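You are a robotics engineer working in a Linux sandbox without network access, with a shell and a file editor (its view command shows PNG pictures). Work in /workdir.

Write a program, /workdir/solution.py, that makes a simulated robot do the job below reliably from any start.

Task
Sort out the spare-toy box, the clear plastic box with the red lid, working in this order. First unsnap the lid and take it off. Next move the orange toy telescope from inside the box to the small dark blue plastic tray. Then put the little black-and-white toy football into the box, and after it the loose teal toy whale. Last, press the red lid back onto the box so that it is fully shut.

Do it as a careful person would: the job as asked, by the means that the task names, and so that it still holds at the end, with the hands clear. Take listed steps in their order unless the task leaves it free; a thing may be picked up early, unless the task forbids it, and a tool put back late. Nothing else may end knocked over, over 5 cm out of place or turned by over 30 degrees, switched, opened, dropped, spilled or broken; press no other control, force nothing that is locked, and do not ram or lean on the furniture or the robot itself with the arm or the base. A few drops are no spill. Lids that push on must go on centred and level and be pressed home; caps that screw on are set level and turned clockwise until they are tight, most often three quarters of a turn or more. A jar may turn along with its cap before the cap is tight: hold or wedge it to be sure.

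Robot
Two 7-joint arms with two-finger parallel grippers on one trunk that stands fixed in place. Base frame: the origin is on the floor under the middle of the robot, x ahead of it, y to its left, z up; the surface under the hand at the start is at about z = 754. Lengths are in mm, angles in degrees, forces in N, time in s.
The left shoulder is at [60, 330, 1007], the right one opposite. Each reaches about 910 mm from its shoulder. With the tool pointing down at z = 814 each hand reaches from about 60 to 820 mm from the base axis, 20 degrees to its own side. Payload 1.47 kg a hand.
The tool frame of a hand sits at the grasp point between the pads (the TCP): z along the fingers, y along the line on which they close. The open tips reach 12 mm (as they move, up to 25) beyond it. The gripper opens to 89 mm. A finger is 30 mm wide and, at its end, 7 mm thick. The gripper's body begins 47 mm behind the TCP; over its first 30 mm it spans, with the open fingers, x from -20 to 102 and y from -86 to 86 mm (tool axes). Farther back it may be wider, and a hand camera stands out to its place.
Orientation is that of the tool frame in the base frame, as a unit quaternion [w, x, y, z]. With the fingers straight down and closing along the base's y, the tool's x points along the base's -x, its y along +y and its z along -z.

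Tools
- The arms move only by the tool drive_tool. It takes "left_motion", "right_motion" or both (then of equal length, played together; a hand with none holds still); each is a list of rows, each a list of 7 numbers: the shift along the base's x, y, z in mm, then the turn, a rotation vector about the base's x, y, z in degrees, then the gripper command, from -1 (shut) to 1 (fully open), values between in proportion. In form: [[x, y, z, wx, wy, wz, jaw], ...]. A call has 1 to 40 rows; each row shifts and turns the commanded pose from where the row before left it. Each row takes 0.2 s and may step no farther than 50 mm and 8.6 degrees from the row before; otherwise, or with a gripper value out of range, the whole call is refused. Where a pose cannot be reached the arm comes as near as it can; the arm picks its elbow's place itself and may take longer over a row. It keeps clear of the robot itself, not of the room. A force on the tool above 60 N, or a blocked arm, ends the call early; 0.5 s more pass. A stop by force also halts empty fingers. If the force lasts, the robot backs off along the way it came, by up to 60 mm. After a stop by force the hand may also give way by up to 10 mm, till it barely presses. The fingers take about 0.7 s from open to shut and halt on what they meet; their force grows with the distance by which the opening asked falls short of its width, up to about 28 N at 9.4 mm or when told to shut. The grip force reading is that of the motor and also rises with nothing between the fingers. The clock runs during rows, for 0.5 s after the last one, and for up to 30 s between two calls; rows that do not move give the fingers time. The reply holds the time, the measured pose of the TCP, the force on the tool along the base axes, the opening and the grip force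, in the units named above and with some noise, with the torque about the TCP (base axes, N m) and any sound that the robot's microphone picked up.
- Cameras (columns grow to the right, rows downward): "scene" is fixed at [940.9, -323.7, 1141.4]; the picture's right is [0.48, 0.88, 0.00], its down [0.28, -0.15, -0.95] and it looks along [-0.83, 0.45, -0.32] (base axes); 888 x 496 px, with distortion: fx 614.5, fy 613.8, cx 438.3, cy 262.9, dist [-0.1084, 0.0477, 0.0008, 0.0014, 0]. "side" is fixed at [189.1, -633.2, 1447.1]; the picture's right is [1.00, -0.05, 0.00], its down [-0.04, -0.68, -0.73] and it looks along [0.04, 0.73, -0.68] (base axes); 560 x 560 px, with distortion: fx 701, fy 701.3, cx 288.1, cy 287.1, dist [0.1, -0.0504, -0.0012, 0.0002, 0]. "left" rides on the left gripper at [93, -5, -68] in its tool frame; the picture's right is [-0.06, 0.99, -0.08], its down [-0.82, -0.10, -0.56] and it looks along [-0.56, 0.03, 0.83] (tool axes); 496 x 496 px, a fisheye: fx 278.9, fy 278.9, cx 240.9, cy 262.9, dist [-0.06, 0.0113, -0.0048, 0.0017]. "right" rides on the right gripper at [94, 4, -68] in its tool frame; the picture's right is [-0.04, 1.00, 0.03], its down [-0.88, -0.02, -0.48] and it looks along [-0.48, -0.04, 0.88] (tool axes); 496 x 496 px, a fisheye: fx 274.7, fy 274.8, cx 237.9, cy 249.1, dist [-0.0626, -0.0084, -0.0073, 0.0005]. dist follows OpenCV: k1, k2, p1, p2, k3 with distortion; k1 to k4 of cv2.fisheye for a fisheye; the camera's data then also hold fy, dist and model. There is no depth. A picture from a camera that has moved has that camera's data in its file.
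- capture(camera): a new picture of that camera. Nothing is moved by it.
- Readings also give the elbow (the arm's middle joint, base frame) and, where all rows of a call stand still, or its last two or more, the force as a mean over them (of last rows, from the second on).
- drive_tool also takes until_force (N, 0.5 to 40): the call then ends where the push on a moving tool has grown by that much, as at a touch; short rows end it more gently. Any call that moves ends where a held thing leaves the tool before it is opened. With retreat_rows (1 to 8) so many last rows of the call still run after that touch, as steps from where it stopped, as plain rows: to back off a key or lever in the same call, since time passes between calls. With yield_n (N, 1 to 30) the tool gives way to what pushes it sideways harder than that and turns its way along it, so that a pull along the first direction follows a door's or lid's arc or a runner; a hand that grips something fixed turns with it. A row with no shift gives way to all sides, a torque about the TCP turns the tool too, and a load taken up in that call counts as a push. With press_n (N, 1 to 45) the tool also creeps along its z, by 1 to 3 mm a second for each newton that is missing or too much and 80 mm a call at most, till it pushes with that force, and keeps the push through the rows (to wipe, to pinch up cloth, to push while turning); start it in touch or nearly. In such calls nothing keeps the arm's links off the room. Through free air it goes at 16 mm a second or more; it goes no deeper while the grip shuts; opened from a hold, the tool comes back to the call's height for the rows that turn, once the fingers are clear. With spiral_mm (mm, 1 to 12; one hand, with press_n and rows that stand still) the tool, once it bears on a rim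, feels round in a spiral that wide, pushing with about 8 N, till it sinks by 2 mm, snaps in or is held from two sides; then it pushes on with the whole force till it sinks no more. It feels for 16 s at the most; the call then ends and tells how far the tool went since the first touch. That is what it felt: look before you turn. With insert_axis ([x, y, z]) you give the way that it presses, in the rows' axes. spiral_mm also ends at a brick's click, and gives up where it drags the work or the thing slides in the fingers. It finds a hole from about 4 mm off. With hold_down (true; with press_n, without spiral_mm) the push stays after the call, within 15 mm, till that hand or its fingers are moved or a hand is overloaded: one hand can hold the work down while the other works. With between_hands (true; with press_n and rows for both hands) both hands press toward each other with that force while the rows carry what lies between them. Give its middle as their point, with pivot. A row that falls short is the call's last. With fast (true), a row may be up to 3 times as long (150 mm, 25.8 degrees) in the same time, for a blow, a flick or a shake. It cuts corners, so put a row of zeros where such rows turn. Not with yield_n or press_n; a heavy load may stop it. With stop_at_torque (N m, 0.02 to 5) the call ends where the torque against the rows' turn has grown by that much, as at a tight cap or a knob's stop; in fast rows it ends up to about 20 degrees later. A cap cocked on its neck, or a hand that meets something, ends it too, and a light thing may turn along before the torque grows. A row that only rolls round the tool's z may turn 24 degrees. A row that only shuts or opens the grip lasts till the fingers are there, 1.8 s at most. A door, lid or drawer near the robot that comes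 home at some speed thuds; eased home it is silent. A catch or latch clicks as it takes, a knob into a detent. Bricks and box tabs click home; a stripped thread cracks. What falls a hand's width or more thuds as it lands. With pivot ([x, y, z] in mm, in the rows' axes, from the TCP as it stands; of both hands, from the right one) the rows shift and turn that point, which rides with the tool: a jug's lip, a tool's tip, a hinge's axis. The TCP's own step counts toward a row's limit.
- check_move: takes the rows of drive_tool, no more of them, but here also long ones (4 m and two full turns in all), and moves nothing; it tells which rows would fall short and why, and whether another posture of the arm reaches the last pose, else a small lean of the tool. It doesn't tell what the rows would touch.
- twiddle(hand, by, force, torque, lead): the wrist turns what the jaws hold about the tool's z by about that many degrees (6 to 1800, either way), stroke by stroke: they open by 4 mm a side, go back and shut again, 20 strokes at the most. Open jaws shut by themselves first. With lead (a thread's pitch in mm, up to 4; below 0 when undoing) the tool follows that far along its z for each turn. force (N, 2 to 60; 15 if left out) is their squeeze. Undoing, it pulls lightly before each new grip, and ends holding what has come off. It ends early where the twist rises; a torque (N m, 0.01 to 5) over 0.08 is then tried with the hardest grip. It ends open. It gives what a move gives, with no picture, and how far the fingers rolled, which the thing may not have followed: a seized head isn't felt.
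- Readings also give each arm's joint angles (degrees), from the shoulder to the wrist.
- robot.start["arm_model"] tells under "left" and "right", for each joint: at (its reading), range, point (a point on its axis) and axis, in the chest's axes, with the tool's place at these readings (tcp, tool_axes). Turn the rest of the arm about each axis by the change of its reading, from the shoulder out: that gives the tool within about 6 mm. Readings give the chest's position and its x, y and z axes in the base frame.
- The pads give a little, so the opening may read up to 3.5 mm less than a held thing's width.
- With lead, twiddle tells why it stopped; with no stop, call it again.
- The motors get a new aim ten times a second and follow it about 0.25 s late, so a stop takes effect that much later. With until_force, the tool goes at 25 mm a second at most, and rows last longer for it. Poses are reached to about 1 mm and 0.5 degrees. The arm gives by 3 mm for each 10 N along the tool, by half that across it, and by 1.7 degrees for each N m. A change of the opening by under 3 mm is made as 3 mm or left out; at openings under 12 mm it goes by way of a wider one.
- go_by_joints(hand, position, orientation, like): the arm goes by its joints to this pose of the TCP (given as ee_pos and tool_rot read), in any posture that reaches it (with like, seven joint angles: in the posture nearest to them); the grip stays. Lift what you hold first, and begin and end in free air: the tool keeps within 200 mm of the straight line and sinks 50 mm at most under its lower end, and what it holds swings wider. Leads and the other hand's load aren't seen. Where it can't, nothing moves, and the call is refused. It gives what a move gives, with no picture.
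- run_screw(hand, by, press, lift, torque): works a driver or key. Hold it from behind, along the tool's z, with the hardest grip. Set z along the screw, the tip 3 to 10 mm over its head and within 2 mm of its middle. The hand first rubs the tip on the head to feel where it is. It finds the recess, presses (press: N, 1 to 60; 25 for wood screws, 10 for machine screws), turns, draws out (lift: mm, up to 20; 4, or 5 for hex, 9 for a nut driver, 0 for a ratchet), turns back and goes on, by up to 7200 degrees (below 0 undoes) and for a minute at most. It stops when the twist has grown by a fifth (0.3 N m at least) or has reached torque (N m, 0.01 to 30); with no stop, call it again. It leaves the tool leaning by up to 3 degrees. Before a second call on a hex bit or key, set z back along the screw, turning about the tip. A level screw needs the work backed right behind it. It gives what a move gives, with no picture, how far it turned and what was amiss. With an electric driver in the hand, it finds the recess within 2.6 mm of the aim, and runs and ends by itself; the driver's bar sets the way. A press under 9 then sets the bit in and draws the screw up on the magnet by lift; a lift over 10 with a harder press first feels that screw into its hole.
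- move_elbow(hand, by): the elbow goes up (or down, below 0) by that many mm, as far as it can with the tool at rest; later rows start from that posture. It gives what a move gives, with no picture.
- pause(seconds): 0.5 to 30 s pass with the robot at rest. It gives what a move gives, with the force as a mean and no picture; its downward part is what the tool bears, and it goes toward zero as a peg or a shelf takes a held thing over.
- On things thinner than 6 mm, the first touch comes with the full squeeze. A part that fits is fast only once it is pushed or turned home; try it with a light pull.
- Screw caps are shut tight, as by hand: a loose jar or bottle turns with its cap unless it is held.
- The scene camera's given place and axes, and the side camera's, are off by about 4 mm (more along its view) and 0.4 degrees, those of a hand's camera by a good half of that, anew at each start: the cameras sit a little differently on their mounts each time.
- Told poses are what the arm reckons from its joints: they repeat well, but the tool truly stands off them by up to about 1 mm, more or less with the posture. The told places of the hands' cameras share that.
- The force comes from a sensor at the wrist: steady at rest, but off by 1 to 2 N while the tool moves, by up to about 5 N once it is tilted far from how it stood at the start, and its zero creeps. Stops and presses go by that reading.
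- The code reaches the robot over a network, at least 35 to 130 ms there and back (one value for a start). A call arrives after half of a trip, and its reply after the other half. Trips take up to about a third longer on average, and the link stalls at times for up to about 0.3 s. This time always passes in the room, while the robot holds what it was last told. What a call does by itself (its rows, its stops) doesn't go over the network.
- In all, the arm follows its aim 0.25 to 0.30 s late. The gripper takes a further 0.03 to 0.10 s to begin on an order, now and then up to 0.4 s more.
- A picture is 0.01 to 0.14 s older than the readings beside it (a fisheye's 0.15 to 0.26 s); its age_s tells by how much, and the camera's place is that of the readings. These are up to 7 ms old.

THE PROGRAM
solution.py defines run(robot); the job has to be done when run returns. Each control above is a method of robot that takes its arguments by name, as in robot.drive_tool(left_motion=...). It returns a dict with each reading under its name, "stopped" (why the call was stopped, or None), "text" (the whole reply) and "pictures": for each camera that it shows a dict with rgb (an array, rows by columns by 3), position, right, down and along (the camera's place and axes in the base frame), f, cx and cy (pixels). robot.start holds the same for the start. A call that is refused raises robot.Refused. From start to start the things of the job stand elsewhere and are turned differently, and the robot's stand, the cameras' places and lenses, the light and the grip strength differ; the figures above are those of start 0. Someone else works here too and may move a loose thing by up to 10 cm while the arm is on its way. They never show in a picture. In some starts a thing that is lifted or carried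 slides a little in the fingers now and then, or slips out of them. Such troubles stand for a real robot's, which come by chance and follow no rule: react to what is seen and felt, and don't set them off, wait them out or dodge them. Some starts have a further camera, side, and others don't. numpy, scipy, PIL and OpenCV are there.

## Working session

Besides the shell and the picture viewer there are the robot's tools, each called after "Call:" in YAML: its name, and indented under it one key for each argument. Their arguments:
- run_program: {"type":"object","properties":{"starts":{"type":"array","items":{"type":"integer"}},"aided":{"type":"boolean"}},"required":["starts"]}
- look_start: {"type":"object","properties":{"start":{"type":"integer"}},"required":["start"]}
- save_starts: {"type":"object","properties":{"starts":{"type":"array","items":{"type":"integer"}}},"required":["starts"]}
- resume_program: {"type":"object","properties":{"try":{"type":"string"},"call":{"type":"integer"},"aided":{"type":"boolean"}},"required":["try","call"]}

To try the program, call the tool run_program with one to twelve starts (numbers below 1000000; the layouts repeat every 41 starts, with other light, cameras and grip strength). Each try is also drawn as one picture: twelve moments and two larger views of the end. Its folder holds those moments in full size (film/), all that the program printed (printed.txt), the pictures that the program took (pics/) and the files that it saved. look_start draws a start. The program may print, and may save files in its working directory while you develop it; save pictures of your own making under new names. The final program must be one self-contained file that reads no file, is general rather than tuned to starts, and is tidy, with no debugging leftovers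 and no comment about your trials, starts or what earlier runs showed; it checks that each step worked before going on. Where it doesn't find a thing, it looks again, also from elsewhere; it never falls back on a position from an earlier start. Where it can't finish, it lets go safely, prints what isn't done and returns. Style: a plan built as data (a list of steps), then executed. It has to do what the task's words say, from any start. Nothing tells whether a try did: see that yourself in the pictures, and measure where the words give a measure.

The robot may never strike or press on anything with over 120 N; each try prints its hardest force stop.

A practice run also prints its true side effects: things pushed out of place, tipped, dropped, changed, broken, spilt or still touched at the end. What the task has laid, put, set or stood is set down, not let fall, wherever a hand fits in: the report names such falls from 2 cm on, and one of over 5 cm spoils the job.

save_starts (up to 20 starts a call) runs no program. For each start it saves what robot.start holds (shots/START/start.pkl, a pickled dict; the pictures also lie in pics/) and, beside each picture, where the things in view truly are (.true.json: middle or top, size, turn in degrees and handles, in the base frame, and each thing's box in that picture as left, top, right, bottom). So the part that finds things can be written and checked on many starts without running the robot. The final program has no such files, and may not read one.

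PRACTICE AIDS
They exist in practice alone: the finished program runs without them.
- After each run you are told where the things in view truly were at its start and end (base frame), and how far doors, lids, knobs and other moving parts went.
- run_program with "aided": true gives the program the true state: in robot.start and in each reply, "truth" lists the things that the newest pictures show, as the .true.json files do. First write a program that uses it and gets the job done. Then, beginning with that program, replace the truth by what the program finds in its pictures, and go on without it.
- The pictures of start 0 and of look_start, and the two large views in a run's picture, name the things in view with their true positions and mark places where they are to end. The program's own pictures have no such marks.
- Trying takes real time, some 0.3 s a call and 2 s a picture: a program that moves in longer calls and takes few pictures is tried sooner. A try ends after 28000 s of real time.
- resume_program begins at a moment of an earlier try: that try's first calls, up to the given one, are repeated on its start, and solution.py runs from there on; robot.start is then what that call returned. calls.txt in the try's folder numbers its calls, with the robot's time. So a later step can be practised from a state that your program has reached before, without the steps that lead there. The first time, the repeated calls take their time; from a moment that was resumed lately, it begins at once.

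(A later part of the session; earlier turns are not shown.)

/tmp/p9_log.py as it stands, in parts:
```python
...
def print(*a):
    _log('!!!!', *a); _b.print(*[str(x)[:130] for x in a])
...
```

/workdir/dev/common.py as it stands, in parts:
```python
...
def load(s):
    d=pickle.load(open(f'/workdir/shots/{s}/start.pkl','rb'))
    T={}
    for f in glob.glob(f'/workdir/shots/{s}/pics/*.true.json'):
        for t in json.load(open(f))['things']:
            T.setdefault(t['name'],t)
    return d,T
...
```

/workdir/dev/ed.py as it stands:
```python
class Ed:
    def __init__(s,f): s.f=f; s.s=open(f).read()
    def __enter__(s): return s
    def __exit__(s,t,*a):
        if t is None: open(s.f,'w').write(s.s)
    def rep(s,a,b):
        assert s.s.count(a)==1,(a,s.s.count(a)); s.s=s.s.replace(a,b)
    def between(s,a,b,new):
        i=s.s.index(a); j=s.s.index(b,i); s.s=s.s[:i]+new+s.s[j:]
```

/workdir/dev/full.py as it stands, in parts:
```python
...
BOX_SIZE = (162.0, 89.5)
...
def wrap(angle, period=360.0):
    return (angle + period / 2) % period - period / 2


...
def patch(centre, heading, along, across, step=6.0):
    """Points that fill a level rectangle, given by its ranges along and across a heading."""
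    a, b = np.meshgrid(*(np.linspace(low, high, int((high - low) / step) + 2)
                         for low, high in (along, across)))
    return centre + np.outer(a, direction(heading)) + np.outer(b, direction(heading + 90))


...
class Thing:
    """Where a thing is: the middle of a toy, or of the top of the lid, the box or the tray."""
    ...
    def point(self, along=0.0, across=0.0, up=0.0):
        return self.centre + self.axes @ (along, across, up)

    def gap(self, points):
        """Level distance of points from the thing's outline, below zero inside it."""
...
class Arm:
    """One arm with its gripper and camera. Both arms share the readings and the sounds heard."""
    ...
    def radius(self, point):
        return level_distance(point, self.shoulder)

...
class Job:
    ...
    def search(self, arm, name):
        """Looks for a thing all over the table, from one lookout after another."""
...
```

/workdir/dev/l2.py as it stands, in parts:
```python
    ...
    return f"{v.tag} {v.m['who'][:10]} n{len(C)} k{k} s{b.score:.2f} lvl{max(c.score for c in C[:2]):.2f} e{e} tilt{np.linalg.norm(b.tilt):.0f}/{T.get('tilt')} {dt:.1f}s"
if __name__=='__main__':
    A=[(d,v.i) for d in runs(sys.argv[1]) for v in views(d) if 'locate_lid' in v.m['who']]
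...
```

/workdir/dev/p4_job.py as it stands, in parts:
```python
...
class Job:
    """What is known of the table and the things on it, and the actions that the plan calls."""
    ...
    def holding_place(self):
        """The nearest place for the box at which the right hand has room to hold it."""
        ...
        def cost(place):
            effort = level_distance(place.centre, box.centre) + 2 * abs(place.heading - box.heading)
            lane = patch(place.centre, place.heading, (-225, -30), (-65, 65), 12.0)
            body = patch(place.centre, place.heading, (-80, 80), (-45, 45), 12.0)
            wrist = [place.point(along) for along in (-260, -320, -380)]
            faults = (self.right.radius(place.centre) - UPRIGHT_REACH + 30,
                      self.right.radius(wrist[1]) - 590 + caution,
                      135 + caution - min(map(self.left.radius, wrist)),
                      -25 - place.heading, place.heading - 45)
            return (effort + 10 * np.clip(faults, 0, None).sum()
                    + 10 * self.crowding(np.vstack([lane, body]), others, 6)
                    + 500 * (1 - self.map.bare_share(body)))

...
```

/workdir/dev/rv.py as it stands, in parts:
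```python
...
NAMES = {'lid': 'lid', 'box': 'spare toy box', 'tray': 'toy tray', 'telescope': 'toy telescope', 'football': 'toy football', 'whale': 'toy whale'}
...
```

Call:
run_program:
  starts: [33,38]
  aided: true

```text
start 33: the program ran to its end; ended at 113 s after 60 calls; force stops 0; side effects: spares box was pushed out of place; picture: runs/027_start33/film.png
truly, at the start (base frame, mm): spare toy box middle [428.0, 159.0, 787.0], turned 170.0 degrees; toy telescope middle [428.0, 159.0, 770.0], turned 80.0 degrees; toy tray top [366.0, -208.0, 760.0], turned -133.0 degrees; toy football middle [280.0, 106.0, 765.0], turned 126.0 degrees; spares box top [428.0, 159.0, 760.0], turned 170.0 degrees; toy whale middle [505.0, -205.0, 764.0], turned -54.0 degrees; lid middle [428.0, 159.0, 816.0], turned 170.0 degrees; small tray middle [366.0, -208.0, 768.0], turned -133.0 degrees; ink-stained blank top lid tab middle [515.0, 436.0, 757.0], turned to 0.0 degrees (shut 0.0, open 90.0); ink-stained blank top left dust flap middle [558.0, 427.0, 757.0], turned to -0.0 degrees (shut -30.0, open 110.0); flask cup middle [787.0, -279.0, 988.0], turned 128.0 degrees; ink-stained blank top lid middle [523.0, 448.0, 757.0], turned to 90.0 degrees (shut 0.0, open 100.0); ink-stained blank top right dust flap middle [507.0, 463.0, 758.0], turned to 0.0 degrees (shut -30.0, open 110.0); wrapped card stack middle [729.0, 226.0, 788.0], turned -105.0 degrees; toy spade middle [737.0, -64.0, 759.0], turned 173.0 degrees; wrapped card stack middle [719.0, 305.0, 788.0], turned 165.0 degrees
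truly, at the end (base frame, mm): spare toy box middle [397.0, 199.0, 787.0], turned -174.0 degrees; toy telescope middle [398.0, 200.0, 770.0], turned 98.0 degrees; toy tray top [366.0, -208.0, 760.0], turned -133.0 degrees; toy football middle [280.0, 106.0, 765.0], turned 126.0 degrees; spares box top [397.0, 199.0, 760.0], turned -174.0 degrees; toy whale middle [505.0, -205.0, 764.0], turned -54.0 degrees; lid middle [382.0, 334.0, 770.0], turned -174.0 degrees; ink-stained blank top lid tab middle [515.0, 436.0, 757.0], turned to 0.0 degrees (shut 0.0, open 90.0); ink-stained blank top right dust flap middle [507.0, 463.0, 758.0], turned to 0.0 degrees (shut -30.0, open 110.0); ink-stained blank top lid middle [523.0, 448.0, 757.0], turned to 90.0 degrees (shut 0.0, open 100.0); ink-stained blank top left dust flap middle [558.0, 427.0, 757.0], turned to -0.0 degrees (shut -30.0, open 110.0); ink-stained blank side panel middle [535.0, 504.0, 758.0], turned to 3.0 degrees (shut 3.0, open 90.0); ink-stained blank middle [554.0, 492.0, 757.0], turned 145.0 degrees; ink-stained blank front panel middle [569.0, 481.0, 758.0], turned to 3.0 degrees (shut 1.0, open 179.0); ink-stained blank barcode panel middle [587.0, 469.0, 757.0], turned to 3.0 degrees (shut 1.0, open 179.0); ink-stained blank bottom right dust flap middle [564.0, 546.0, 758.0], turned to 0.0 degrees (shut -30.0, open 110.0)
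truly, parts that move: ink-stained blank top lid tab turns from 0 (shut) to 90 (open) degrees: 0 at the start, 0 to 0 on the way, 0 at the end; ink-stained blank top left dust flap turns from -30 (shut) to 110 (open) degrees: -0 at the start, -0 to -0 on the way, -0 at the end; ink-stained blank top lid turns from 0 (shut) to 100 (open) degrees: 90 at the start, 90 to 90 on the way, 90 at the end; ink-stained blank top right dust flap turns from -30 (shut) to 110 (open) degrees: 0 at the start, 0 to 0 on the way, 0 at the end; ink-stained blank front panel turns from 1 (shut) to 179 (open) degrees: 3 at the start, 3 to 3 on the way, 3 at the end; ink-stained blank side panel turns from 3 (shut) to 90 (open) degrees: 3 at the start, 3 to 3 on the way, 3 at the end; ink-stained blank barcode panel turns from 1 (shut) to 179 (open) degrees: 3 at the start, 3 to 3 on the way, 3 at the end; ink-stained blank bottom flap turns from 0 (shut) to 100 (open) degrees: 90 at the start, 90 to 90 on the way, 90 at the end
unsnap the lid and take it off: the right hand fell short of its aim
unsnap the lid and take it off: the right hand fell short of its aim
unsnap the lid and take it off: the right hand fell short of its aim
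unsnap the lid and take it off: the right hand fell short of its aim
unsnap the lid and take it off: the right hand fell short of its aim
take the hands clear: the right hand fell short of its aim
Not done: unsnap the lid and take it off
Not done: take the hands clear

start 38: the program ran to its end; ended at 75 s after 34 calls; force stops 0; side effects: none; picture: runs/027_start38/film.png
truly, at the start (base frame, mm): spare toy box middle [381.0, 58.0, 777.0], turned 160.0 degrees; toy telescope middle [381.0, 58.0, 761.0], turned 70.0 degrees; toy tray top [412.0, -303.0, 751.0], turned -141.0 degrees; toy football middle [274.0, -316.0, 755.0], turned -18.0 degrees; spares box top [381.0, 58.0, 751.0], turned 160.0 degrees; toy whale middle [316.0, -201.0, 754.0], turned 122.0 degrees; lid middle [381.0, 58.0, 806.0], turned 160.0 degrees; wrapped card stack middle [678.0, 102.0, 779.0], turned -110.0 degrees; wrapped card stack middle [678.0, 101.0, 770.0], turned -108.0 degrees; wrapped card stack middle [678.0, 102.0, 762.0], turned -109.0 degrees; wrapped card stack middle [674.0, 181.0, 779.0], turned 160.0 degrees; small tray middle [412.0, -303.0, 760.0], turned -141.0 degrees; flask cup middle [658.0, -444.0, 979.0], turned 88.0 degrees; wrapped card stack middle [678.0, 101.0, 753.0], turned -108.0 degrees; wrapped card stack middle [674.0, 180.0, 770.0], turned 161.0 degrees; bag of card stacks middle [692.0, 143.0, 765.0]
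truly, at the end (base frame, mm): spare toy box middle [380.0, 56.0, 777.0], turned 161.0 degrees; toy telescope middle [380.0, 56.0, 761.0], turned 70.0 degrees; toy tray top [412.0, -303.0, 751.0], turned -141.0 degrees; toy football middle [274.0, -316.0, 755.0], turned -18.0 degrees; spares box top [380.0, 56.0, 751.0], turned 161.0 degrees; toy whale middle [316.0, -201.0, 754.0], turned 122.0 degrees; small tray middle [412.0, -303.0, 760.0], turned -141.0 degrees; flask cup middle [658.0, -444.0, 979.0], turned 88.0 degrees; ink-stained blank top right dust flap middle [526.0, 402.0, 748.0], turned to 0.0 degrees (shut -30.0, open 110.0); ink-stained blank top lid tab middle [518.0, 375.0, 747.0], turned to 0.0 degrees (shut 0.0, open 90.0); sponge middle [543.0, 528.0, 763.0]; ink-stained blank top lid middle [531.0, 380.0, 747.0], turned to 90.0 degrees (shut 0.0, open 100.0); mug middle [561.0, -570.0, 796.0], turned 87.0 degrees; ink-stained blank top left dust flap middle [547.0, 343.0, 748.0], turned to -0.0 degrees (shut -30.0, open 110.0); vacuum flask middle [658.0, -444.0, 873.0], turned 88.0 degrees; ink-stained blank side panel middle [574.0, 418.0, 748.0], turned to 3.0 degrees (shut 3.0, open 90.0)
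truly, parts that move: ink-stained blank top left dust flap turns from -30 (shut) to 110 (open) degrees: -0 at the start, -0 to -0 on the way, -0 at the end; ink-stained blank top lid tab turns from 0 (shut) to 90 (open) degrees: 0 at the start, 0 to 0 on the way, 0 at the end; ink-stained blank top lid turns from 0 (shut) to 100 (open) degrees: 90 at the start, 90 to 90 on the way, 90 at the end; ink-stained blank top right dust flap turns from -30 (shut) to 110 (open) degrees: 0 at the start, 0 to 0 on the way, 0 at the end; ink-stained blank front panel turns from 1 (shut) to 179 (open) degrees: 3 at the start, 3 to 3 on the way, 3 at the end; ink-stained blank side panel turns from 3 (shut) to 90 (open) degrees: 3 at the start, 3 to 3 on the way, 3 at the end; ink-stained blank barcode panel turns from 1 (shut) to 179 (open) degrees: 3 at the start, 3 to 3 on the way, 3 at the end
unsnap the lid and take it off: the left arm was stopped in row 1 (left hand): the held thing left the tool; the commanded pose is
```

```bash
cd /workdir/runs && grep -v "TRUTH\|^left_\|^right_[ectg]\|^chest\|^time_s" 027_start33/log.txt | cut -c1-330 | grep -v " L \[" ; echo; grep -v "TRUTH\|^left_\|^right_[ectg]\|^chest\|^time_s" 027_start38/log.txt | cut -c1-300 | sed -n 14,60p
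```

```text
====  look over the table
1 LOOK #0 left
2 LOOK #1 right
4 LOOK #2 left
5 7.0 survey R [ 429.9 -139.6 1064.2] h-90 F [-0.2 -0.2 -0.2] w88.8 q [ 20 -12   6 110   1  82 -64] 
6 LOOK #3 right
8 LOOK #4 left
      spot lid [427.9 157.9 821.7] h-9.7 tilt[ 0.1 -0.3] s1.00 ERR [-0.1 -1.1] 0.3
      spot tray [ 365.4 -207.8  781. ] h46.6 tilt[0. 0.] s0.88 ERR [-0.6  0.2] -0.4
      spot whale [ 502.9 -202.1  765. ] h22.9 tilt[0. 0.] s0.76 ERR [-2.1  2.9] 76.9
      spot football [280.8 104.7 766.5] h0.0 tilt[0. 0.] s0.94 ERR [ 0.8 -1.3] 54.0
     table 757.0 mounts [-3.9  0.3  1.3 -0.2 -0.   0. ] [-2.3  2.3 -0.4 -0.1 -0.  -0. ]
====  unsnap the lid and take it off
9 25.9 travel<rest R [ 299.8 -449.3 1026.9] h153 F [0.1 0.2 0. ] w88.8 q [-19 -42  -5 138  -4  84   5] 
11 LOOK #5 left
      spot lid [426.8 158.1 823.3] h-9.8 tilt[-0.3 -0.5] s0.92 ERR [-1.2 -0.9] 0.2
      spot tray NONE
      spot whale NONE
      spot football [280.5 105.1 766.5] h0.0 tilt[0. 0.] s0.84 ERR [ 0.5 -0.9] 54.0
13 LOOK #6 left
      fit lid [427.  157.6 824.1] h-9.8 tilt[-0. -0.] s0.99 ERR [-1.  -1.4] 0.2 moved [ 0.3 -0.5  0.7]
19 42.0 travel<hold_box R [318.   30.4 857.8] h178 F [ 0.2 -0.2  0. ] w88.8 q [  2   2  53 130  -2  49  58] 
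20 47.9 hold_box<steady_box R [323.2 155.1 857. ] h178 F [0.2 0.2 0.2] w88.8 q [113  31 -31 117 -68  60 138]  right hand out of reach, approached as far as the arm can: row 14 (row 14: the arm would meet the other arm; s
SHORT aim [324.2 190.1 857.3] -181.9841623321833 [ -2.4 -68.    0. ] rows 15
right_joint angles: [113.2, 31.0, -30.9, 117.0, -67.7, 59.5, 137.7]
right hand out of reach, approached as far as the arm can: row 14 (row 14: the arm would meet the other arm; short by 9.0 mm and 0.0 degrees)
right joints allow a turn about the tool's z of: [40.0, -310.0]
!!!! unsnap the lid and take it off: the right hand fell short of its aim
23 50.8 release_box<let_go R [323.3 155.1 857. ] h178 F [0.2 0.4 0.1] w88.8 q [113  31 -31 117 -68  60 138] 
24 53.8 release_box<let_go R [316.8  29.8 857.5] h178 F [0.4 0.  0. ] w88.8 q [108   2 -54 130   2  48  55] 
25 57.6 travel<rest R [ 299.6 -449.7 1028.3] h153 F [0.3 0.4 0. ] w88.8 q [ 54 -71 -40 134 -40 108  51] 
27 LOOK #7 left
      spot lid [411.1 185.1 823.3] h-1.8 tilt[ 0.1 -0.4] s1.00 ERR [-0.9 -0.9] 0.2
      spot tray NONE
      spot whale NONE
      spot football [280.3 105.5 766.8] h0.0 tilt[0. 0.] s0.92 ERR [ 0.3 -0.5] 54.0
29 LOOK #8 left
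      fit lid [410.8 184.9 824.1] h-1.9 tilt[-0. -0.] s0.98 ERR [-1.2 -1.1] 0.1 moved [-0.3 -0.2  0.9]
35 74.0 travel<hold_box R [323.4  29.  857.3] h-174 F [ 0.1 -0.2 -0.1] w88.8 q [123   6 -70 129   8  50  42] 
36 78.4 hold_box<steady_box R [308.8 190.2 857.7] h-174 F [0.2 0.2 0.2] w88.8 q [117  32 -35 117 -72  53 138] 
37 82.6 hold_box<steady_box R [308.3 189.8 773.4] h-174 F [0.1 0.5 0.2] w88.8 q [117  46 -35 113 -70  47 146] 
38 85.4 hold_box<steady_box R [361.5 195.1 773.3] h-174 F [0.4 0.  0.2] w88.8 q [112  48 -37 110 -74  42 145] 
39 87.0 hold_box<steady_box R [361.2 195.2 773.5] h-174 F [-0.1 -0.1  0.3] w78.9 q [112  48 -37 110 -74  42 145] 
46 101.4 release_box<let_go R [361.2 195.2 773.4] h-174 F [0.4 0.1 0.3] w88.8 q [112  48 -37 110 -74  42 145] 
47 102.8 release_box<let_go R [306.7 189.4 776.1] h-174 F [0.3 0.1 0.2] w88.8 q [117  45 -35 114 -70  47 146] 
48 103.6 release_box<let_go R [306.9 189.5 779.8] h-174 F [0.4 0.3 0.3] w88.8 q [117  44 -35 114 -70  47 145]  right hand out of reach, approached as far as the arm can: row 1 (row 1: the arm would meet the other arm; sho
SHORT aim [306.9 189.3 857.3] -173.9478688732023 [  7.2 -67.6   0. ] rows 3
right_joint angles: [116.9, 44.3, -34.7, 113.8, -70.4, 47.4, 145.2]
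right hand out of reach, approached as far as the arm can: row 1 (row 1: the arm would meet the other arm; short by 24.0 mm and 0.0 degrees)
right joints allow a turn about the tool's z of: [30.0, 0.0]
!!!! unsnap the lid and take it off: the right hand fell short of its aim
49 104.4 release_box<let_go R [307.  189.5 779.7] h-174 F [0.4 0.2 0.2] w88.8 q [117  44 -35 114 -70  48 145] 
50 105.2 release_box<let_go R [307.  189.5 779.6] h-174 F [0.4 0.1 0.3] w88.8 q [117  44 -35 114 -70  48 145] 
51 106.0 release_box<let_go R [307.  189.5 779.7] h-174 F [0.4 0.1 0.3] w88.8 q [117  44 -35 114 -70  48 145]  right hand out of reach, approached as far as the arm can: row 1 (row 1: the arm would meet the other arm; sho
SHORT aim [306.9 189.3 857.3] -173.9478688732023 [  7.2 -67.6   0. ] rows 3
right_joint angles: [116.8, 44.4, -34.7, 113.8, -70.4, 47.5, 145.2]
right hand out of reach, approached as far as the arm can: row 1 (row 1: the arm would meet the other arm; short by 26.0 mm and 0.0 degrees)
right joints allow a turn about the tool's z of: [30.0, 0.0]
!!!! unsnap the lid and take it off: the right hand fell short of its aim
52 106.8 release_box<let_go R [307.  189.5 779.7] h-174 F [0.2 0.2 0.3] w88.8 q [117  44 -35 114 -70  47 145] 
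53 107.7 release_box<let_go R [307.  189.5 779.7] h-174 F [0.5 0.2 0.3] w88.8 q [117  44 -35 114 -70  48 145] 
54 108.5 release_box<let_go R [307.  189.5 779.7] h-174 F [0.4 0.2 0.2] w88.8 q [117  44 -35 114 -70  48 145]  right hand out of reach, approached as far as the arm can: row 1 (row 1: the arm would meet the other arm; sho
SHORT aim [306.9 189.3 857.3] -173.9478688732023 [  7.2 -67.6   0. ] rows 3
right_joint angles: [116.8, 44.4, -34.7, 113.8, -70.4, 47.5, 145.2]
right hand out of reach, approached as far as the arm can: row 1 (row 1: the arm would meet the other arm; short by 26.0 mm and 0.0 degrees)
right joints allow a turn about the tool's z of: [30.0, 0.0]
!!!! unsnap the lid and take it off: the right hand fell short of its aim
55 109.3 release_box<let_go R [307.  189.5 779.7] h-174 F [0.4 0.2 0.4] w88.8 q [117  44 -35 114 -70  47 145] 
56 110.1 release_box<let_go R [307.  189.5 779.7] h-174 F [0.2 0.1 0.2] w88.8 q [117  44 -35 114 -70  47 145] 
57 110.9 release_box<let_go R [307.  189.5 779.7] h-174 F [0.3 0.2 0.3] w88.8 q [117  44 -35 114 -70  47 145]  right hand out of reach, approached as far as the arm can: row 1 (row 1: the arm would meet the other arm; sho
SHORT aim [306.9 189.3 857.3] -173.9478688732023 [  7.2 -67.6   0. ] rows 3
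right_joint angles: [116.8, 44.4, -34.7, 113.8, -70.4, 47.4, 145.2]
right hand out of reach, approached as far as the arm can: row 1 (row 1: the arm would meet the other arm; short by 26.0 mm and 0.0 degrees)
right joints allow a turn about the tool's z of: [30.0, 0.0]
!!!! unsnap the lid and take it off: the right hand fell short of its aim
     table 757.3 mounts [-3.9  0.3  1.1 -0.2 -0.   0.1] [-2.3  2.3 -0.6 -0.1 -0.  -0. ]
====  take the hands clear
58 111.7 release_box<let_go R [307.  189.5 779.7] h-174 F [0.1 0.1 0.4] w88.8 q [117  44 -35 114 -70  48 145] 
59 112.5 release_box<let_go R [307.  189.5 779.7] h-174 F [0.4 0.1 0.4] w88.8 q [117  44 -35 114 -70  47 145] 
60 113.3 release_box<let_go R [307.  189.5 779.7] h-174 F [0.3 0.2 0.4] w88.8 q [117  44 -35 114 -70  48 145]  right hand out of reach, approached as far as the arm can: row 1 (row 1: the arm would meet the other arm; sho
SHORT aim [306.9 189.3 857.3] -173.9478688732023 [  7.2 -67.6   0. ] rows 3
right_joint angles: [116.8, 44.4, -34.7, 113.8, -70.4, 47.5, 145.2]
right hand out of reach, approached as far as the arm can: row 1 (row 1: the arm would meet the other arm; short by 26.0 mm and 0.0 degrees)
right joints allow a turn about the tool's z of: [30.0, 0.0]
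!!!! take the hands clear: the right hand fell short of its aim
     table 757.3 mounts [-3.9  0.3  1.1 -0.2 -0.   0.1] [-2.3  2.3 -0.6 -0.1 -0.  -0. ]
!!!! Not done: unsnap the lid and take it off
!!!! Not done: take the hands clear

     table 747.4 mounts [-0.5  0.  -1.4  0.  -0.1 -0.3] [ 0.1  3.9  1.2  0.2  0.1 -0.1]
====  unsnap the lid and take it off
9 25.9 travel<rest R [ 298.8 -448.9 1018.4] h154 F [-0.5  0.  -0.3] w88.7 q [ 22 -53 -31 138 -24  90  28] 
10 27.6 travel<locate L [332.8  73.3 895.6] h160 F [-0.1 -0.2  0.5] w21.7 q [ 13 -17  29 140  10  55  15] 
11 LOOK #5 left
      spot lid [381.1  56.8 816.5] h-19.9 tilt[-0.2 -0.4] s0.99 ERR [ 0.1 -1.2] 0.1
      spot tray NONE
      spot whale NONE
      spot football NONE
12 29.7 travel<pinch L [358.1 110.9 836.3] h160 F [-0.5  0.2  0.1] w21.7 q [ 10 -11  27 146   7  44  11] 
13 LOOK #6 left
      fit lid [380.   56.6 816.8] h-19.8 tilt[-0. -0.] s1.00 ERR [-1.  -1.4] 0.2 moved [-1.1 -0.3  0.3]
14 31.2 pinch<take_off_lid L [356.6 110.6 825.4] h160 F [-0.3 -0.1  0. ] w21.7 q [ 10  -9  27 147   7  41  11] 
15 34.1 pinch<take_off_lid L [357.6 109.8 811. ] h160 F [-0.4  0.1  0.6] w21.7 q [  9  -7  28 148   5  38  12] TOUCH
16 35.0 pinch<take_off_lid L [357.8 110.2 810.9] h160 F [-0.1 -0.8  2.1] w22.0 q [  9  -7  27 148   5  38  12] 
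17 36.0 pinch<take_off_lid L [356.8 110.2 810.8] h160 F [ 0.3 -0.6  2.8] w12.0 q [  9  -7  28 148   6  38  13] 
18 40.1 travel<hold_box R [241.8 -63.5 847.2] h160 F [ 0.  -0.5 -0.1] w88.7 q [ 45 -21  11 155   5  46  71] 
19 43.9 hold_box<steady_box R [296.5  82.6 847.5] h161 F [-0.8 -0.7 -0.6] w88.7 q [ 48  40  49 114 -79 104 152]  right hand out of reach, approached as far as the arm can: row 15 (row 15: the arm would meet the other arm; s
20 49.5 hold_box<steady_box R [295.7  86.8 763.3] h160 F [-0.3 -0.7 -0.5] w88.7 q [116  46 -31 113 -47  64 144] 
21 52.4 hold_box<steady_box R [346.1  69.4 763.2] h160 F [-0.1 -0.6 -0.6] w88.7 q [114  46 -35 117 -51  57 144] 
22 54.0 hold_box<steady_box R [346.5  69.  763.4] h160 F [-0.7  1.7 -0.5] w78.5 q [114  46 -35 117 -51  57 145] 
23 56.6 unsnap<take_off_lid L [357.3 110.9 822.1] h160 F [ 0.   0.  -0.5] w12.0 q [ 10  -9  27 147   6  41  12]  heard: pop
24 57.8 lift_lid<set_lid_aside L [356.9 110.4 841.2] h160 F [-0.2  0.2 -0.5] w12.0 q [ 10 -12  26 146   8  44  11] 
25 59.8 set_lid_aside<let_go L [401.8 238.4 840.6] h160 F [-0.2  0.1 -0.6] w12.0 q [  2 -14  13 149   4  44  -8] 
26 60.4 set_lid_aside<let_go L [402.2 237.9 840.6] h160 F [0.  0.2 0. ] w0.0 q [  2 -14  14 149   4  44  -8] stopped in row 1 (left hand): the held thing left the tool; the commanded pose is now the 
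!!!! unsnap the lid and take it off: the left arm was stopped in row 1 (left hand): the held thing left the tool; the commanded pose is now the measured one
27 62.2 release_box<let_go R [346.8  68.5 763.2] h160 F [-0.7 -0.9 -0.2] w88.7 q [114  46 -35 117 -51  57 145] 
28 63.7 release_box<let_go R [294.3  86.6 765.8] h160 F [-0.5 -0.8 -0.2] w88.7 q [117  45 -32 114 -47  63 144] 
29 64.9 release_box<let_go R [294.3  86.3 839.8] h160 F [-0.8 -0.7 -0.2] w88.7 q [120  34 -34 117 -49  69 139]  right hand out of reach, approached as far as the arm can: row 3 (row 3: the arm would meet the other arm; sho
30 68.1 release_box<let_go R [241.9 -63.4 846.3] h161 F [-0.8 -0.6 -0.1] w88.7 q [120 -42 -62 151 -44  61 109] 
31 70.9 travel<rest R [ 300.1 -449.6 1016.6] h154 F [-0.2 -0.3 -0.3] w88.7 q [ 70 -86 -39 133 -48 121  64] 
32 72.1 travel<locate L [377.6 200.8 924. ] h160 F [-0.2 -0.1 -0.5] w22.0 q [  5 -25  16 143   7  61  -4] 
33 LOOK #7 left
      spot lid [435.3 170.  769.3] h-14.5 tilt[0.4 3.4] s1.00 ERR [0.3 0. ] 0.5
     table 747.1 mounts [-0.5  0.  -1.1  0.  -0.1 -0.3] [ 0.   3.9  1.4  0.2  0.1 -0.1]
====  take the hands clear
34 75.1 travel<rest L [ 299.3  450.5 1016.8] h-153 F [ 0.  -0.3 -0.2] w22.0 q [-19 -43  -6 140  -4  82   4] 
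     table 747.1 mounts [-0.5  0.  -1.1  0.  -0.1 -0.3] [ 0.   3.9  1.4  0.2  0.1 -0.1]
```

```bash
cd /workdir/runs && grep -H "out of reach" */log.txt | cut -c1-270 | grep -v "027_start33.*release_box" | head -60; echo; grep -H " L \[" 027_start33/log.txt | cut -c1-150
```

```text
027_start33/log.txt:20 47.9 hold_box<steady_box R [323.2 155.1 857. ] h178 F [0.2 0.2 0.2] w88.8 q [113  31 -31 117 -68  60 138]  right hand out of reach, approached as far as the arm can: row 14 (row 14: the arm would meet the other arm; s
027_start33/log.txt:right hand out of reach, approached as far as the arm can: row 14 (row 14: the arm would meet the other arm; short by 9.0 mm and 0.0 degrees)
027_start33/log.txt:right hand out of reach, approached as far as the arm can: row 1 (row 1: the arm would meet the other arm; short by 24.0 mm and 0.0 degrees)
027_start33/log.txt:right hand out of reach, approached as far as the arm can: row 1 (row 1: the arm would meet the other arm; short by 26.0 mm and 0.0 degrees)
027_start33/log.txt:right hand out of reach, approached as far as the arm can: row 1 (row 1: the arm would meet the other arm; short by 26.0 mm and 0.0 degrees)
027_start33/log.txt:right hand out of reach, approached as far as the arm can: row 1 (row 1: the arm would meet the other arm; short by 26.0 mm and 0.0 degrees)
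027_start33/log.txt:right hand out of reach, approached as far as the arm can: row 1 (row 1: the arm would meet the other arm; short by 26.0 mm and 0.0 degrees)
027_start38/log.txt:19 43.9 hold_box<steady_box R [296.5  82.6 847.5] h161 F [-0.8 -0.7 -0.6] w88.7 q [ 48  40  49 114 -79 104 152]  right hand out of reach, approached as far as the arm can: row 15 (row 15: the arm would meet the other arm; s
027_start38/log.txt:29 64.9 release_box<let_go R [294.3  86.3 839.8] h160 F [-0.8 -0.7 -0.2] w88.7 q [120  34 -34 117 -49  69 139]  right hand out of reach, approached as far as the arm can: row 3 (row 3: the arm would meet the other arm; sho

027_start33/log.txt:3 3.7 survey L [ 430.3  260.1 1063.9] h90 F [0.2 0.  0.1] w88.8 q [ 15 -20  -4 117  -1  83 -78] 
027_start33/log.txt:7 10.4 survey L [ 400.   199.9 1063.9] h-180 F [ 0.   0.2 -0.1] w88.8 q [  4 -23  14 119   5  84  16] 
027_start33/log.txt:10 27.3 travel<locate L [378.4 166.2 901.1] h170 F [0.2 0.2 0.2] w21.6 q [  8 -20  18 143   7  56  12] 
027_start33/log.txt:12 29.2 travel<pinch L [394.9 206.7 843.5] h170 F [0.3 0.2 0.6] w21.6 q [  5 -14  15 148   5  45   6] 
027_start33/log.txt:14 30.6 pinch<take_off_lid L [395.2 206.4 832.5] h170 F [0.4 0.1 0.3] w21.6 q [  5 -12  15 149   4  43   7] 
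027_start33/log.txt:15 33.1 pinch<take_off_lid L [395.2 206.7 820.7] h170 F [ 0.2 -0.1  0.6] w21.6 q [  5 -10  15 150   4  40   7] TOUCH
027_start33/log.txt:16 33.9 pinch<take_off_lid L [395.3 206.6 820.6] h170 F [-0.5  0.1  2.5] w21.6 q [  5 -10  15 150   4  40   7] 
027_start33/log.txt:17 34.9 pinch<take_off_lid L [395.2 206.1 821.2] h170 F [-0.5 -0.7  4. ] w12.0 q [  5 -10  15 150   4  40   7] 
027_start33/log.txt:18 38.2 slide_box<steady_box L [373.5 230.9 821.1] h178 F [ 1.  -1.2  3.1] w12.0 q [  4 -16  14 155   7  40  10] 
027_start33/log.txt:21 48.9 release<let_go L [373.1 231.6 820.3] h178 F [-0.3  0.9  1.9] w22.8 q [  4 -16  14 155   6  40  10] 
027_start33/log.txt:22 50.0 release<let_go L [373.  231.3 845.3] h178 F [0.2 0.1 0.1] w23.2 q [  4 -20  13 154   7  46  10] 
027_start33/log.txt:26 59.4 travel<locate L [361.8 189.2 904. ] h178 F [0.3 0.2 0.1] w23.2 q [  7 -26  17 147   8  58  16] 
027_start33/log.txt:28 62.0 travel<pinch L [373.2 229.1 843.1] h178 F [ 0.3 -0.2  0. ] w23.2 q [  4 -19  14 154   6  45  11] 
027_start33/log.txt:30 63.5 pinch<take_off_lid L [372.  228.  831.7] h178 F [0.  0.3 0.4] w23.2 q [  4 -18  14 154   6  43  12] 
027_start33/log.txt:31 65.8 pinch<take_off_lid L [372.4 228.4 820.6] h178 F [0.5 0.1 0.6] w23.2 q [  4 -16  14 155   6  40  12] TOUCH
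027_start33/log.txt:32 66.6 pinch<take_off_lid L [372.4 228.3 820.5] h178 F [-0.3  0.3  2.6] w22.8 q [  4 -16  14 155   6  40  12] 
027_start33/log.txt:33 67.8 pinch<take_off_lid L [372.9 227.9 821.1] h178 F [ 0.3 -0.4  3.6] w12.0 q [  4 -16  14 155   6  40  12] 
027_start33/log.txt:34 71.0 slide_box<steady_box L [352.9 237.5 821.2] h-174 F [ 1.9 -0.7  3.2] w12.0 q [  4 -21  15 159   8  41  18] 
027_start33/log.txt:40 89.6 unsnap<take_off_lid L [351.7 237.6 831.9] h-174 F [ 0.1 -0.1 -0.3] w12.0 q [  4 -23  14 159   8  44  18]  heard: pop
027_start33/log.txt:41 90.8 lift_lid<set_lid_aside L [352.  237.7 850.7] h-174 F [0.1 0.2 0. ] w12.0 q [  4 -25  14 157   8  48  18] 
027_start33/log.txt:42 92.7 set_lid_aside<let_go L [337.  371.4 850.7] h-174 F [ 0.1 -0.1 -0.3] w12.0 q [ -7 -31  -1 161  -1  50  -1] 
027_start33/log.txt:43 98.0 set_lid_aside<let_go L [338.  371.4 779.7] h-174 F [0.5 0.  0.6] w12.0 q [ -7 -18  -2 166  -1  32  -1] TOUCH
027_start33/log.txt:44 99.0 release<set_lid_aside L [338.1 371.4 779.7] h-174 F [0.3 0.  0.1] w23.2 q [ -7 -18  -2 166  -1  32  -1] 
027_start33/log.txt:45 100.4 release<set_lid_aside L [337.5 371.4 842.2] h-174 F [0.4 0.1 0.2] w23.2 q [ -7 -30  -1 162  -1  48  -1] 
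```

```bash
cd /workdir/dev && ls; python3 - <<'E'
import pickle,glob
f=sorted(glob.glob('/workdir/shots/*/start.pkl'))
print(len(f),[x.split('/')[-2] for x in f])
s=pickle.load(open(f[0],'rb'))
import pprint; pprint.pprint(s['arm_model'],width=200,compact=True); print(s['chest position'])
E
```

```text
a.png
b.png
b1.py
b2.py
b3.py
common.py
cs
e1.py
e2.py
e3.py
e4.py
e5.py
e6.py
e7.py
e8.py
e9.py
ed.py
full.py
g1.py
g2.py
l1.py
l2.py
lg
lib0.py
mk
mkres.py
mock.py
p1_head.py
p2_find.py
p3_arm.py
p4_job.py
p9_log.py
pn.py
res.py
rv.py
sh.py
sm.py
t2.py
t3.py
t4.py
t5.py
t_all.py
t_box.py
t_lid.py
t_wh.py
tv.py
unused.py
w1.py
w2.py
w3.py
x1.py
x2.py
x3.py
x4.py
x5.py
x6.py
28 ['0', '1', '10', '11', '12', '13', '14', '15', '16', '17', '18', '19', '2', '20', '21', '22', '24', '25', '26', '28', '29', '3', '4', '5', '6', '7', '8', '9']
{'left': {'at': [64.65, -27.74, -48.27, 122.82, -20.83, 77.35, -155.36],
          'axis': [[0.0, 0.0, -1.0], [0.9037, 0.4281, 0.0], [0.1993, -0.4207, -0.885], [0.3189, 0.8818, -0.3474], [-0.8867, 0.407, 0.2192], [0.4171, 0.9089, -0.0004], [0.0004, 0.0003, 1.0]],
          'point': [[60.0, 330.0, 0.0], [60.0, 330.0, 0.0], [1.6, 453.3, 259.3], [50.3, 442.1, 275.6], [379.9, 321.1, 271.2], [379.9, 321.1, 271.2], [448.9, 289.4, 174.1]],
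          'range': [[-175.0, 175.0], [-116.0, 118.0], [-175.0, 175.0], [-3.0, 181.0], [-175.0, 175.0], [-95.0, 178.0], [-175.0, 175.0]],
          'slides': [False, False, False, False, False, False, False],
          'tcp': [448.9, 289.4, 24.3],
          'tool_axes': [[-1.0, 0.0002, 0.0004], [0.0002, 1.0, -0.0003], [-0.0004, -0.0003, -1.0]]},
 'right': {'at': [50.38, -16.19, -12.17, 106.25, -3.38, 89.54, -141.27],
           'axis': [[0.0, 0.0, 1.0], [-0.7703, 0.6377, 0.0], [-0.1778, -0.2147, 0.9604], [-0.6239, 0.7793, 0.0588], [0.7804, 0.6253, -0.0071], [-0.6253, 0.7804, -0.0002], [0.0008, 0.0004, -1.0]],
           'point': [[60.0, -330.0, 0.0], [60.0, -330.0, 0.0], [7.9, -392.9, 281.4], [47.9, -362.0, 295.7], [318.4, -151.1, 370.6], [318.4, -151.1, 370.6], [377.8, -103.5, 273.7]],
           'range': [[-175.0, 175.0], [-116.0, 118.0], [-175.0, 175.0], [-3.0, 181.0], [-175.0, 175.0], [-95.0, 178.0], [-175.0, 175.0]],
           'slides': [False, False, False, False, False, False, False],
           'tcp': [377.9, -103.4, 123.9],
           'tool_axes': [[-1.0, 0.0004, -0.0008], [0.0004, 1.0, 0.0004], [0.0008, 0.0004, -1.0]]}}
[-0.1, -0.0, 1007.1]
```

Call:
save_starts:
  starts: [32,33,34,35,36,37,38,39,40]

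```text
shots/32: start.pkl, pics/000_scene.true.json, pics/000_right.true.json, pics/000_left.true.json, pics/000_side.true.json
shots/33: start.pkl, pics/000_scene.true.json, pics/000_right.true.json, pics/000_left.true.json, pics/000_side.true.json
shots/34: start.pkl, pics/000_scene.true.json, pics/000_right.true.json, pics/000_left.true.json, pics/000_side.true.json
shots/35: start.pkl, pics/000_scene.true.json, pics/000_right.true.json, pics/000_left.true.json, pics/000_side.true.json
shots/36: start.pkl, pics/000_scene.true.json, pics/000_right.true.json, pics/000_left.true.json, pics/000_side.true.json
shots/37: start.pkl, pics/000_scene.true.json, pics/000_right.true.json, pics/000_left.true.json, pics/000_side.true.json
shots/38: start.pkl, pics/000_scene.true.json, pics/000_right.true.json, pics/000_left.true.json, pics/000_side.true.json
shots/39: start.pkl, pics/000_scene.true.json, pics/000_right.true.json, pics/000_left.true.json, pics/000_side.true.json
shots/40: start.pkl, pics/000_scene.true.json, pics/000_right.true.json, pics/000_left.true.json, pics/000_side.true.json
```

```bash
cd /workdir/dev && cat common.py | head -50; cat > h1.py <<'E'
import re,glob,numpy as np
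for f in sorted(glob.glob('/workdir/runs/*/log.txt')):
    for l in open(f):
        m=re.search(r'hold_box<steady_box R \[(.*?)\] h(-?\d+).*w(7\d\.\d) q \[(.*?)\]',l)
        if m:
            t=np.array(m[1].split(),float); h=np.radians(float(m[2])); w=t[:2]+252*np.array([np.cos(h),np.sin(h)])
            print(f.split('/')[-2],t,m[2],'wrist',w.round(),'left',round(np.hypot(*(w-(60,330)))),'right',round(np.hypot(*(w-(60,-330)))),m[4])
E
python3 h1.py
```

```text
import pickle, json, glob, numpy as np, cv2
def load(s):
    d=pickle.load(open(f'/workdir/shots/{s}/start.pkl','rb'))
    T={}
    for f in glob.glob(f'/workdir/shots/{s}/pics/*.true.json'):
        for t in json.load(open(f))['things']:
            T.setdefault(t['name'],t)
    return d,T
S=[s for s in range(30) if s not in (23,27)]
def grid(ims,n):
    h=max(i.shape[0] for i in ims); w=max(i.shape[1] for i in ims)
    ims=[np.pad(i,((0,h-i.shape[0]),(0,w-i.shape[1]),(0,0))) for i in ims]
    while len(ims)%n: ims.append(np.zeros_like(ims[0]))
    return np.vstack([np.hstack(ims[i:i+n]) for i in range(0,len(ims),n)])
def save(n,im): cv2.imwrite('/workdir/dev/'+n,np.ascontiguousarray(im[...,::-1]))
def project(p,P):
    d=np.asarray(P,float)-p['position']
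    x,y,z=d@p['right'],d@p['down'],d@p['along']
    k=p['dist']
    if p['model']=='fisheye':
        r=np.hypot(x,y); t=np.arctan2(r,z); t2=t*t
        s=t*(1+t2*(k[0]+t2*(k[1]+t2*(k[2]+t2*k[3]))))/np.maximum(r,1e-9)
        u,v=x*s,y*s; ok=t<1.15
    else:
        x=x/z;y=y/z;r2=x*x+y*y
        s=1+r2*(k[0]+r2*(k[1]+r2*k[4]))
        u=x*s+2*k[2]*x*y+k[3]*(r2+2*x*x); v=y*s+k[2]*(r2+2*y*y)+2*k[3]*x*y; ok=(z>0)&(r2<1.2)
    u=p['f']*u+p['cx']; v=p['fy']*v+p['cy']
    return np.where(ok,u,-1e3),np.where(ok,v,-1e3)
def ortho(p,z,x0,x1,y0,y1,res):
    X,Y=np.meshgrid(np.arange(x0,x1,res),np.arange(y0,y1,res),indexing='ij')
    u,v=project(p,np.stack([X,Y,np.full(X.shape,z,float)],-1))
    return cv2.remap(p['rgb'],u.astype('f'),v.astype('f'),cv2.INTER_CUBIC)
def pic(f):
    p=json.load(open(f[:-4]+'.json'))
    p={k:(np.array(v) if isinstance(v,list) else v) for k,v in p.items()}
    p['rgb']=cv2.imread(f)[...,::-1].copy(); return p
def ray(p,u,v):
    K=np.array([[p['f'],0,p['cx']],[0,p['fy'],p['cy']],[0,0,1.]])
    pts=np.array([[[u,v]]],float)
    n=(cv2.fisheye.undistortPoints(pts,K,np.array(p['dist'],float)) if p['model']=='fisheye' else cv2.undistortPoints(pts,K,np.array(p['dist'],float)))[0,0]
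    d=n[0]*p['right']+n[1]*p['down']+p['along']; return d/np.linalg.norm(d)
def onz(p,u,v,z):
    d=ray(p,u,v); return p['position']+d*(z-p['position'][2])/d[2]
def plane(p,o,a,b,ra,rb,res):
    A,B=np.meshgrid(np.arange(*ra,res),np.arange(*rb,res))
    u,v=project(p,np.array(o)+A[...,None]*a+B[...,None]*b)
    im=cv2.remap(p['rgb'],u.astype('f'),v.astype('f'),cv2.INTER_CUBIC)
    for x in range(int(np.ceil(ra[0]/10))*10,ra[1],10):
        for y in range(int(np.ceil(rb[0]/10))*10,rb[1],10):
018_start1 [475.8 162.3 755.4] 174 wrist [225. 189.] left 217 right 544  64  49   6  98 -93  66 144
018_start10 [414.1 185.2 774. ] -176 wrist [163. 168.] left 192 right 508   45   49   36  108 -110   81  143
018_start20 [397.3 150.8 762.1] -172 wrist [148. 116.] left 232 right 454   40   46   38  120 -116   82  148
018_start21 [332.6 170.4 770.4] -176 wrist [ 81. 153.] left 178 right 483  90  39  -7 114 -85  62 150
018_start21 [331.3 169.9 771.1] -177 wrist [ 80. 157.] left 174 right 487 101  41 -20 114 -79  56 149
018_start5 [406.6 132.1 771.8] 173 wrist [156. 163.] left 193 right 502   42   49   40  111 -103   90  147
018_start9 [503.8 140.  769.6] 168 wrist [257. 192.] left 241 right 558  50  51  20  96 -98  77 141
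019_start0 [325.6 154.6 769.7] -166 wrist [81. 94.] left 237 right 424   53   38   31  126 -110   77  152
019_start11 [376.6 115.9 773.7] 172 wrist [127. 151.] left 191 right 486  62  40  19 115 -90  79 151
019_start14 [473.2 171.8 777. ] 175 wrist [222. 194.] left 212 right 548   50   50   24   99 -101   77  140
019_start15 [395.7 176.6 773.5] -158 wrist [162.  82.] left 268 right 425   32   43   42  124 -130   74  145
019_start16 [397.9 155.3 775.5] 176 wrist [147. 173.] left 179 right 510  64  42  15 108 -92  75 147
019_start2 [338.   54.7 772.3] 173 wrist [88. 85.] left 246 right 416 -60 -39 140 130 -66  50 152
019_start24 [381.6 180.9 764.5] -162 wrist [142. 103.] left 241 right 441   30   50   48  122 -129   83  142
019_start28 [377.1  99.1 761.2] -176 wrist [126.  82.] left 257 right 417   50   37   28  127 -107   77  155
019_start3 [398.9  30.  775.3] 177 wrist [147.  43.] left 300 right 383   50   29   22  135 -102   74  159
019_start7 [385.6  56.7 765. ] 160 wrist [149. 143.] left 207 right 481  77  38   0 116 -74  73 153
022_start13 [356.9  27.2 762.5] 166 wrist [112.  88.] left 247 right 421  76  32   4 128 -80  72 159
022_start15 [395.7 176.5 772.9] -158 wrist [162.  82.] left 268 right 425   32   43   42  124 -130   74  145
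022_start17 [408.3 162.4 769.1] 179 wrist [156. 167.] left 190 right 506  67  42  10 109 -95  69 148
022_start18 [391.5 126.  767.7] -166 wrist [147.  65.] left 279 right 404   28   44   46  130 -125   82  148
022_start19 [357.5  48.4 767.6] 168 wrist [111. 101.] left 235 right 434  68  34  13 125 -83  77 158
022_start22 [386.6  43.6 772.4] 163 wrist [146. 117.] left 229 right 455  37  46  44 120 -94  97 156
022_start25 [437.6 100.4 763.7] 164 wrist [195. 170.] left 210 right 518  61  44  13 107 -87  77 149
022_start26 [351.9  88.6 764.2] -175 wrist [101.  67.] left 267 right 399   57   33   23  131 -103   75  158
022_start29 [356.6  82.9 774.6] 177 wrist [105.  96.] left 238 right 428 -60 -41 137 127 -71  44 152
022_start4 [385.7  76.1 766.1] -168 wrist [139.  24.] left 316 right 362   44   31   28  137 -118   72  158
022_start52 [375.7 114.9 774.1] 172 wrist [126. 150.] left 192 right 485 -62 -48 136 117 -58  44 142
022_start8 [371.1 165.6 765. ] -160 wrist [134.  79.] left 261 right 416   30   46   47  127 -129   81  145
027_start33 [361.2 195.2 773.5] -174 wrist [111. 169.] left 169 right 501 112  48 -37 110 -74  42 145
027_start38 [346.5  69.  763.4] 160 wrist [110. 155.] left 182 right 488 114  46 -35 117 -51  57 145
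```

```bash
cd /workdir/dev && python3 - <<'E'
from ed import Ed
with Ed('p4_job.py') as e:
    e.rep('135 + caution - min(map(self.left.radius, wrist))','185 + caution - min(map(self.left.radius, wrist))')
    e.rep('for along in (-260, -320, -380)]','for along in (-285, -320, -345)]')
E
cat > h2.py <<'E'
from rv import *
class M:
    def bare_share(s,p): return (p[:,0]>215).mean()
def mk(T):
    j=Job.__new__(Job); j.attempt=0; j.map=M()
    j.left,j.right=Arm.__new__(Arm),Arm.__new__(Arm); j.left.shoulder=np.array([60,330,1007.]); j.right.shoulder=np.array([60,-330,1007.])
    j.things={}
    for n,sz in (('box',BOX_SIZE),('tray',(140,84)),('whale',(39,25)),('football',(17,17))):
        t=T[NAMES[n]]; j.things[n]=Thing(np.array(t.get('centre',t.get('top')),float),wrap(t['yaw'],180),sz)
    return j
def rep(j):
    b=j.things['box']; p=j.holding_place()
    lane=patch(p.centre,p.heading,(-225,-30),(-65,65),6.); body=patch(p.centre,p.heading,(-80,80),(-45,45),6.)
    g={n:round(j.things[n].gap(np.vstack([lane,body])).min()) for n in ('tray','whale','football')}
    sweep=min(j.things[n].gap(patch(b.centre+s*(p.centre-b.centre),b.heading+s*(p.heading-b.heading),(-75,75),(-39,39))).min() for s in np.linspace(0,1,11) for n in ('tray','whale','football'))
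    return p.centre[:2]-b.centre[:2],p.heading-b.heading,min(j.left.radius(p.point(a)) for a in (-285,-320,-345)),j.right.radius(p.point(-320)),j.right.radius(p.centre),g,sweep
if __name__=='__main__':
  for s in S+list(range(32,41)):
    try: j=mk(load(s)[1])
    except KeyError as e: print(s,'missing',e); continue
    b=j.things['box']; d,h,l,r,c,g,sw=rep(j)
    print(s,b.centre[:2],b.heading,'->',d,h,'left',round(l),'right',round(r),round(c),{k:v for k,v in g.items() if v<15},round(sw))
E
python3 h2.py
```

```text
0 [359. 164.] 14.0 -> [0. 0.] 0.0 left 236 right 417 577 {} 43
1 [526. 190.] -14.0 -> [-30. -15.] 16.0 left 190 right 507 667 {'football': 14} 47
2 [373.  51.] -8.0 -> [0. 0.] 0.0 left 233 right 426 493 {} 148
3 [434.  29.] -3.0 -> [0. 0.] 0.0 left 284 right 380 518 {} 74
4 [423.  85.] 13.0 -> [0. 0.] 0.0 left 321 right 347 551 {} 77
5 [442. 130.] -23.0 -> [0. 0.] 28.0 left 233 right 437 598 {'tray': 9} 45
6 [442. 119.] -7.0 -> [  0. -15.] 0.0 left 188 right 477 578 {} 139
7 [420.  45.] -20.0 -> [  0. -15.] 0.0 left 185 right 473 509 {} 163
8 [402. 179.] 20.0 -> [0. 0.] 0.0 left 259 right 402 613 {} 49
9 [570. 208.] -11.0 -> [-30. -75.] 0.0 left 193 right 550 667 {} 116
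10 [450. 174.] 4.0 -> [0. 0.] 0.0 left 186 right 487 637 {'football': 2} 33
11 [411. 112.] -16.0 -> [  0. -15.] 8.0 left 185 right 473 553 {} 76
12 [412. 164.] -10.0 -> [0. 0.] 16.0 left 202 right 462 607 {} 60
13 [392.  20.] -14.0 -> [0. 0.] 0.0 left 227 right 428 482 {} 60
14 [538. 184.] -5.0 -> [-15. -30.] 0.0 left 188 right 532 670 {} 131
15 [428. 160.] 22.0 -> [ 0. 15.] 0.0 left 282 right 392 625 {'tray': 9} 31
16 [433. 154.] -12.0 -> [0. 0.] 16.0 left 202 right 465 611 {} 165
17 [445. 163.] -9.0 -> [0. 0.] 16.0 left 213 right 459 626 {} 143
18 [426. 134.] 13.0 -> [0. 0.] 0.0 left 273 right 396 591 {} 87
19 [392.  42.] -13.0 -> [0. 0.] 0.0 left 210 right 444 499 {} 140
20 [432. 127.] 8.0 -> [ 0. 15.] 0.0 left 238 right 431 601 {'tray': 5} 25
21 [382. 174.] 3.0 -> [ 0. 15.] 8.0 left 200 right 458 611 {'football': 9} 24
22 [422.  33.] -17.0 -> [0. 0.] 0.0 left 199 right 460 513 {} 101
24 [413. 178.] 18.0 -> [0. 0.] 0.0 left 254 right 412 619 {'tray': 8} 24
25 [412.  76.] -23.0 -> [100. -15.] 0.0 left 190 right 540 598 {'football': 11} 13
26 [387.  92.] 5.0 -> [0. 0.] 0.0 left 266 right 394 534 {} 178
28 [413. 103.] 4.0 -> [0. 0.] 0.0 left 251 right 412 559 {} 30
29 [392.  83.] -3.0 -> [0. 0.] 0.0 left 229 right 430 530 {} 63
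32 [367. 133.] 0.0 -> [ 15. -30.] 28.0 left 368 right 286 540 {'football': 6} 26
33 [428. 159.] -10.0 -> [100. -50.] 0.0 left 206 right 518 642 {'football': 8} 63
34 [445. 139.] -3.0 -> [  0. -15.] 0.0 left 192 right 475 595 {} 71
35 [365.  82.] -12.0 -> [  0. -15.] 0.0 left 194 right 464 501 {'football': 6} 12
36 [383. 154.] 25.0 -> [-15.  15.] -8.0 left 247 right 405 586 {'football': 5} 23
37 [357.  80.] -6.0 -> [0. 0.] 0.0 left 218 right 444 506 {} 33
38 [381.  58.] -20.0 -> [0. 0.] 8.0 left 201 right 455 504 {} 207
39 [391. 113.] -2.0 -> [0. 0.] 0.0 left 205 right 454 553 {} 151
40 [501. 149.] -3.0 -> [0. 0.] 0.0 left 189 right 510 651 {} 115
```

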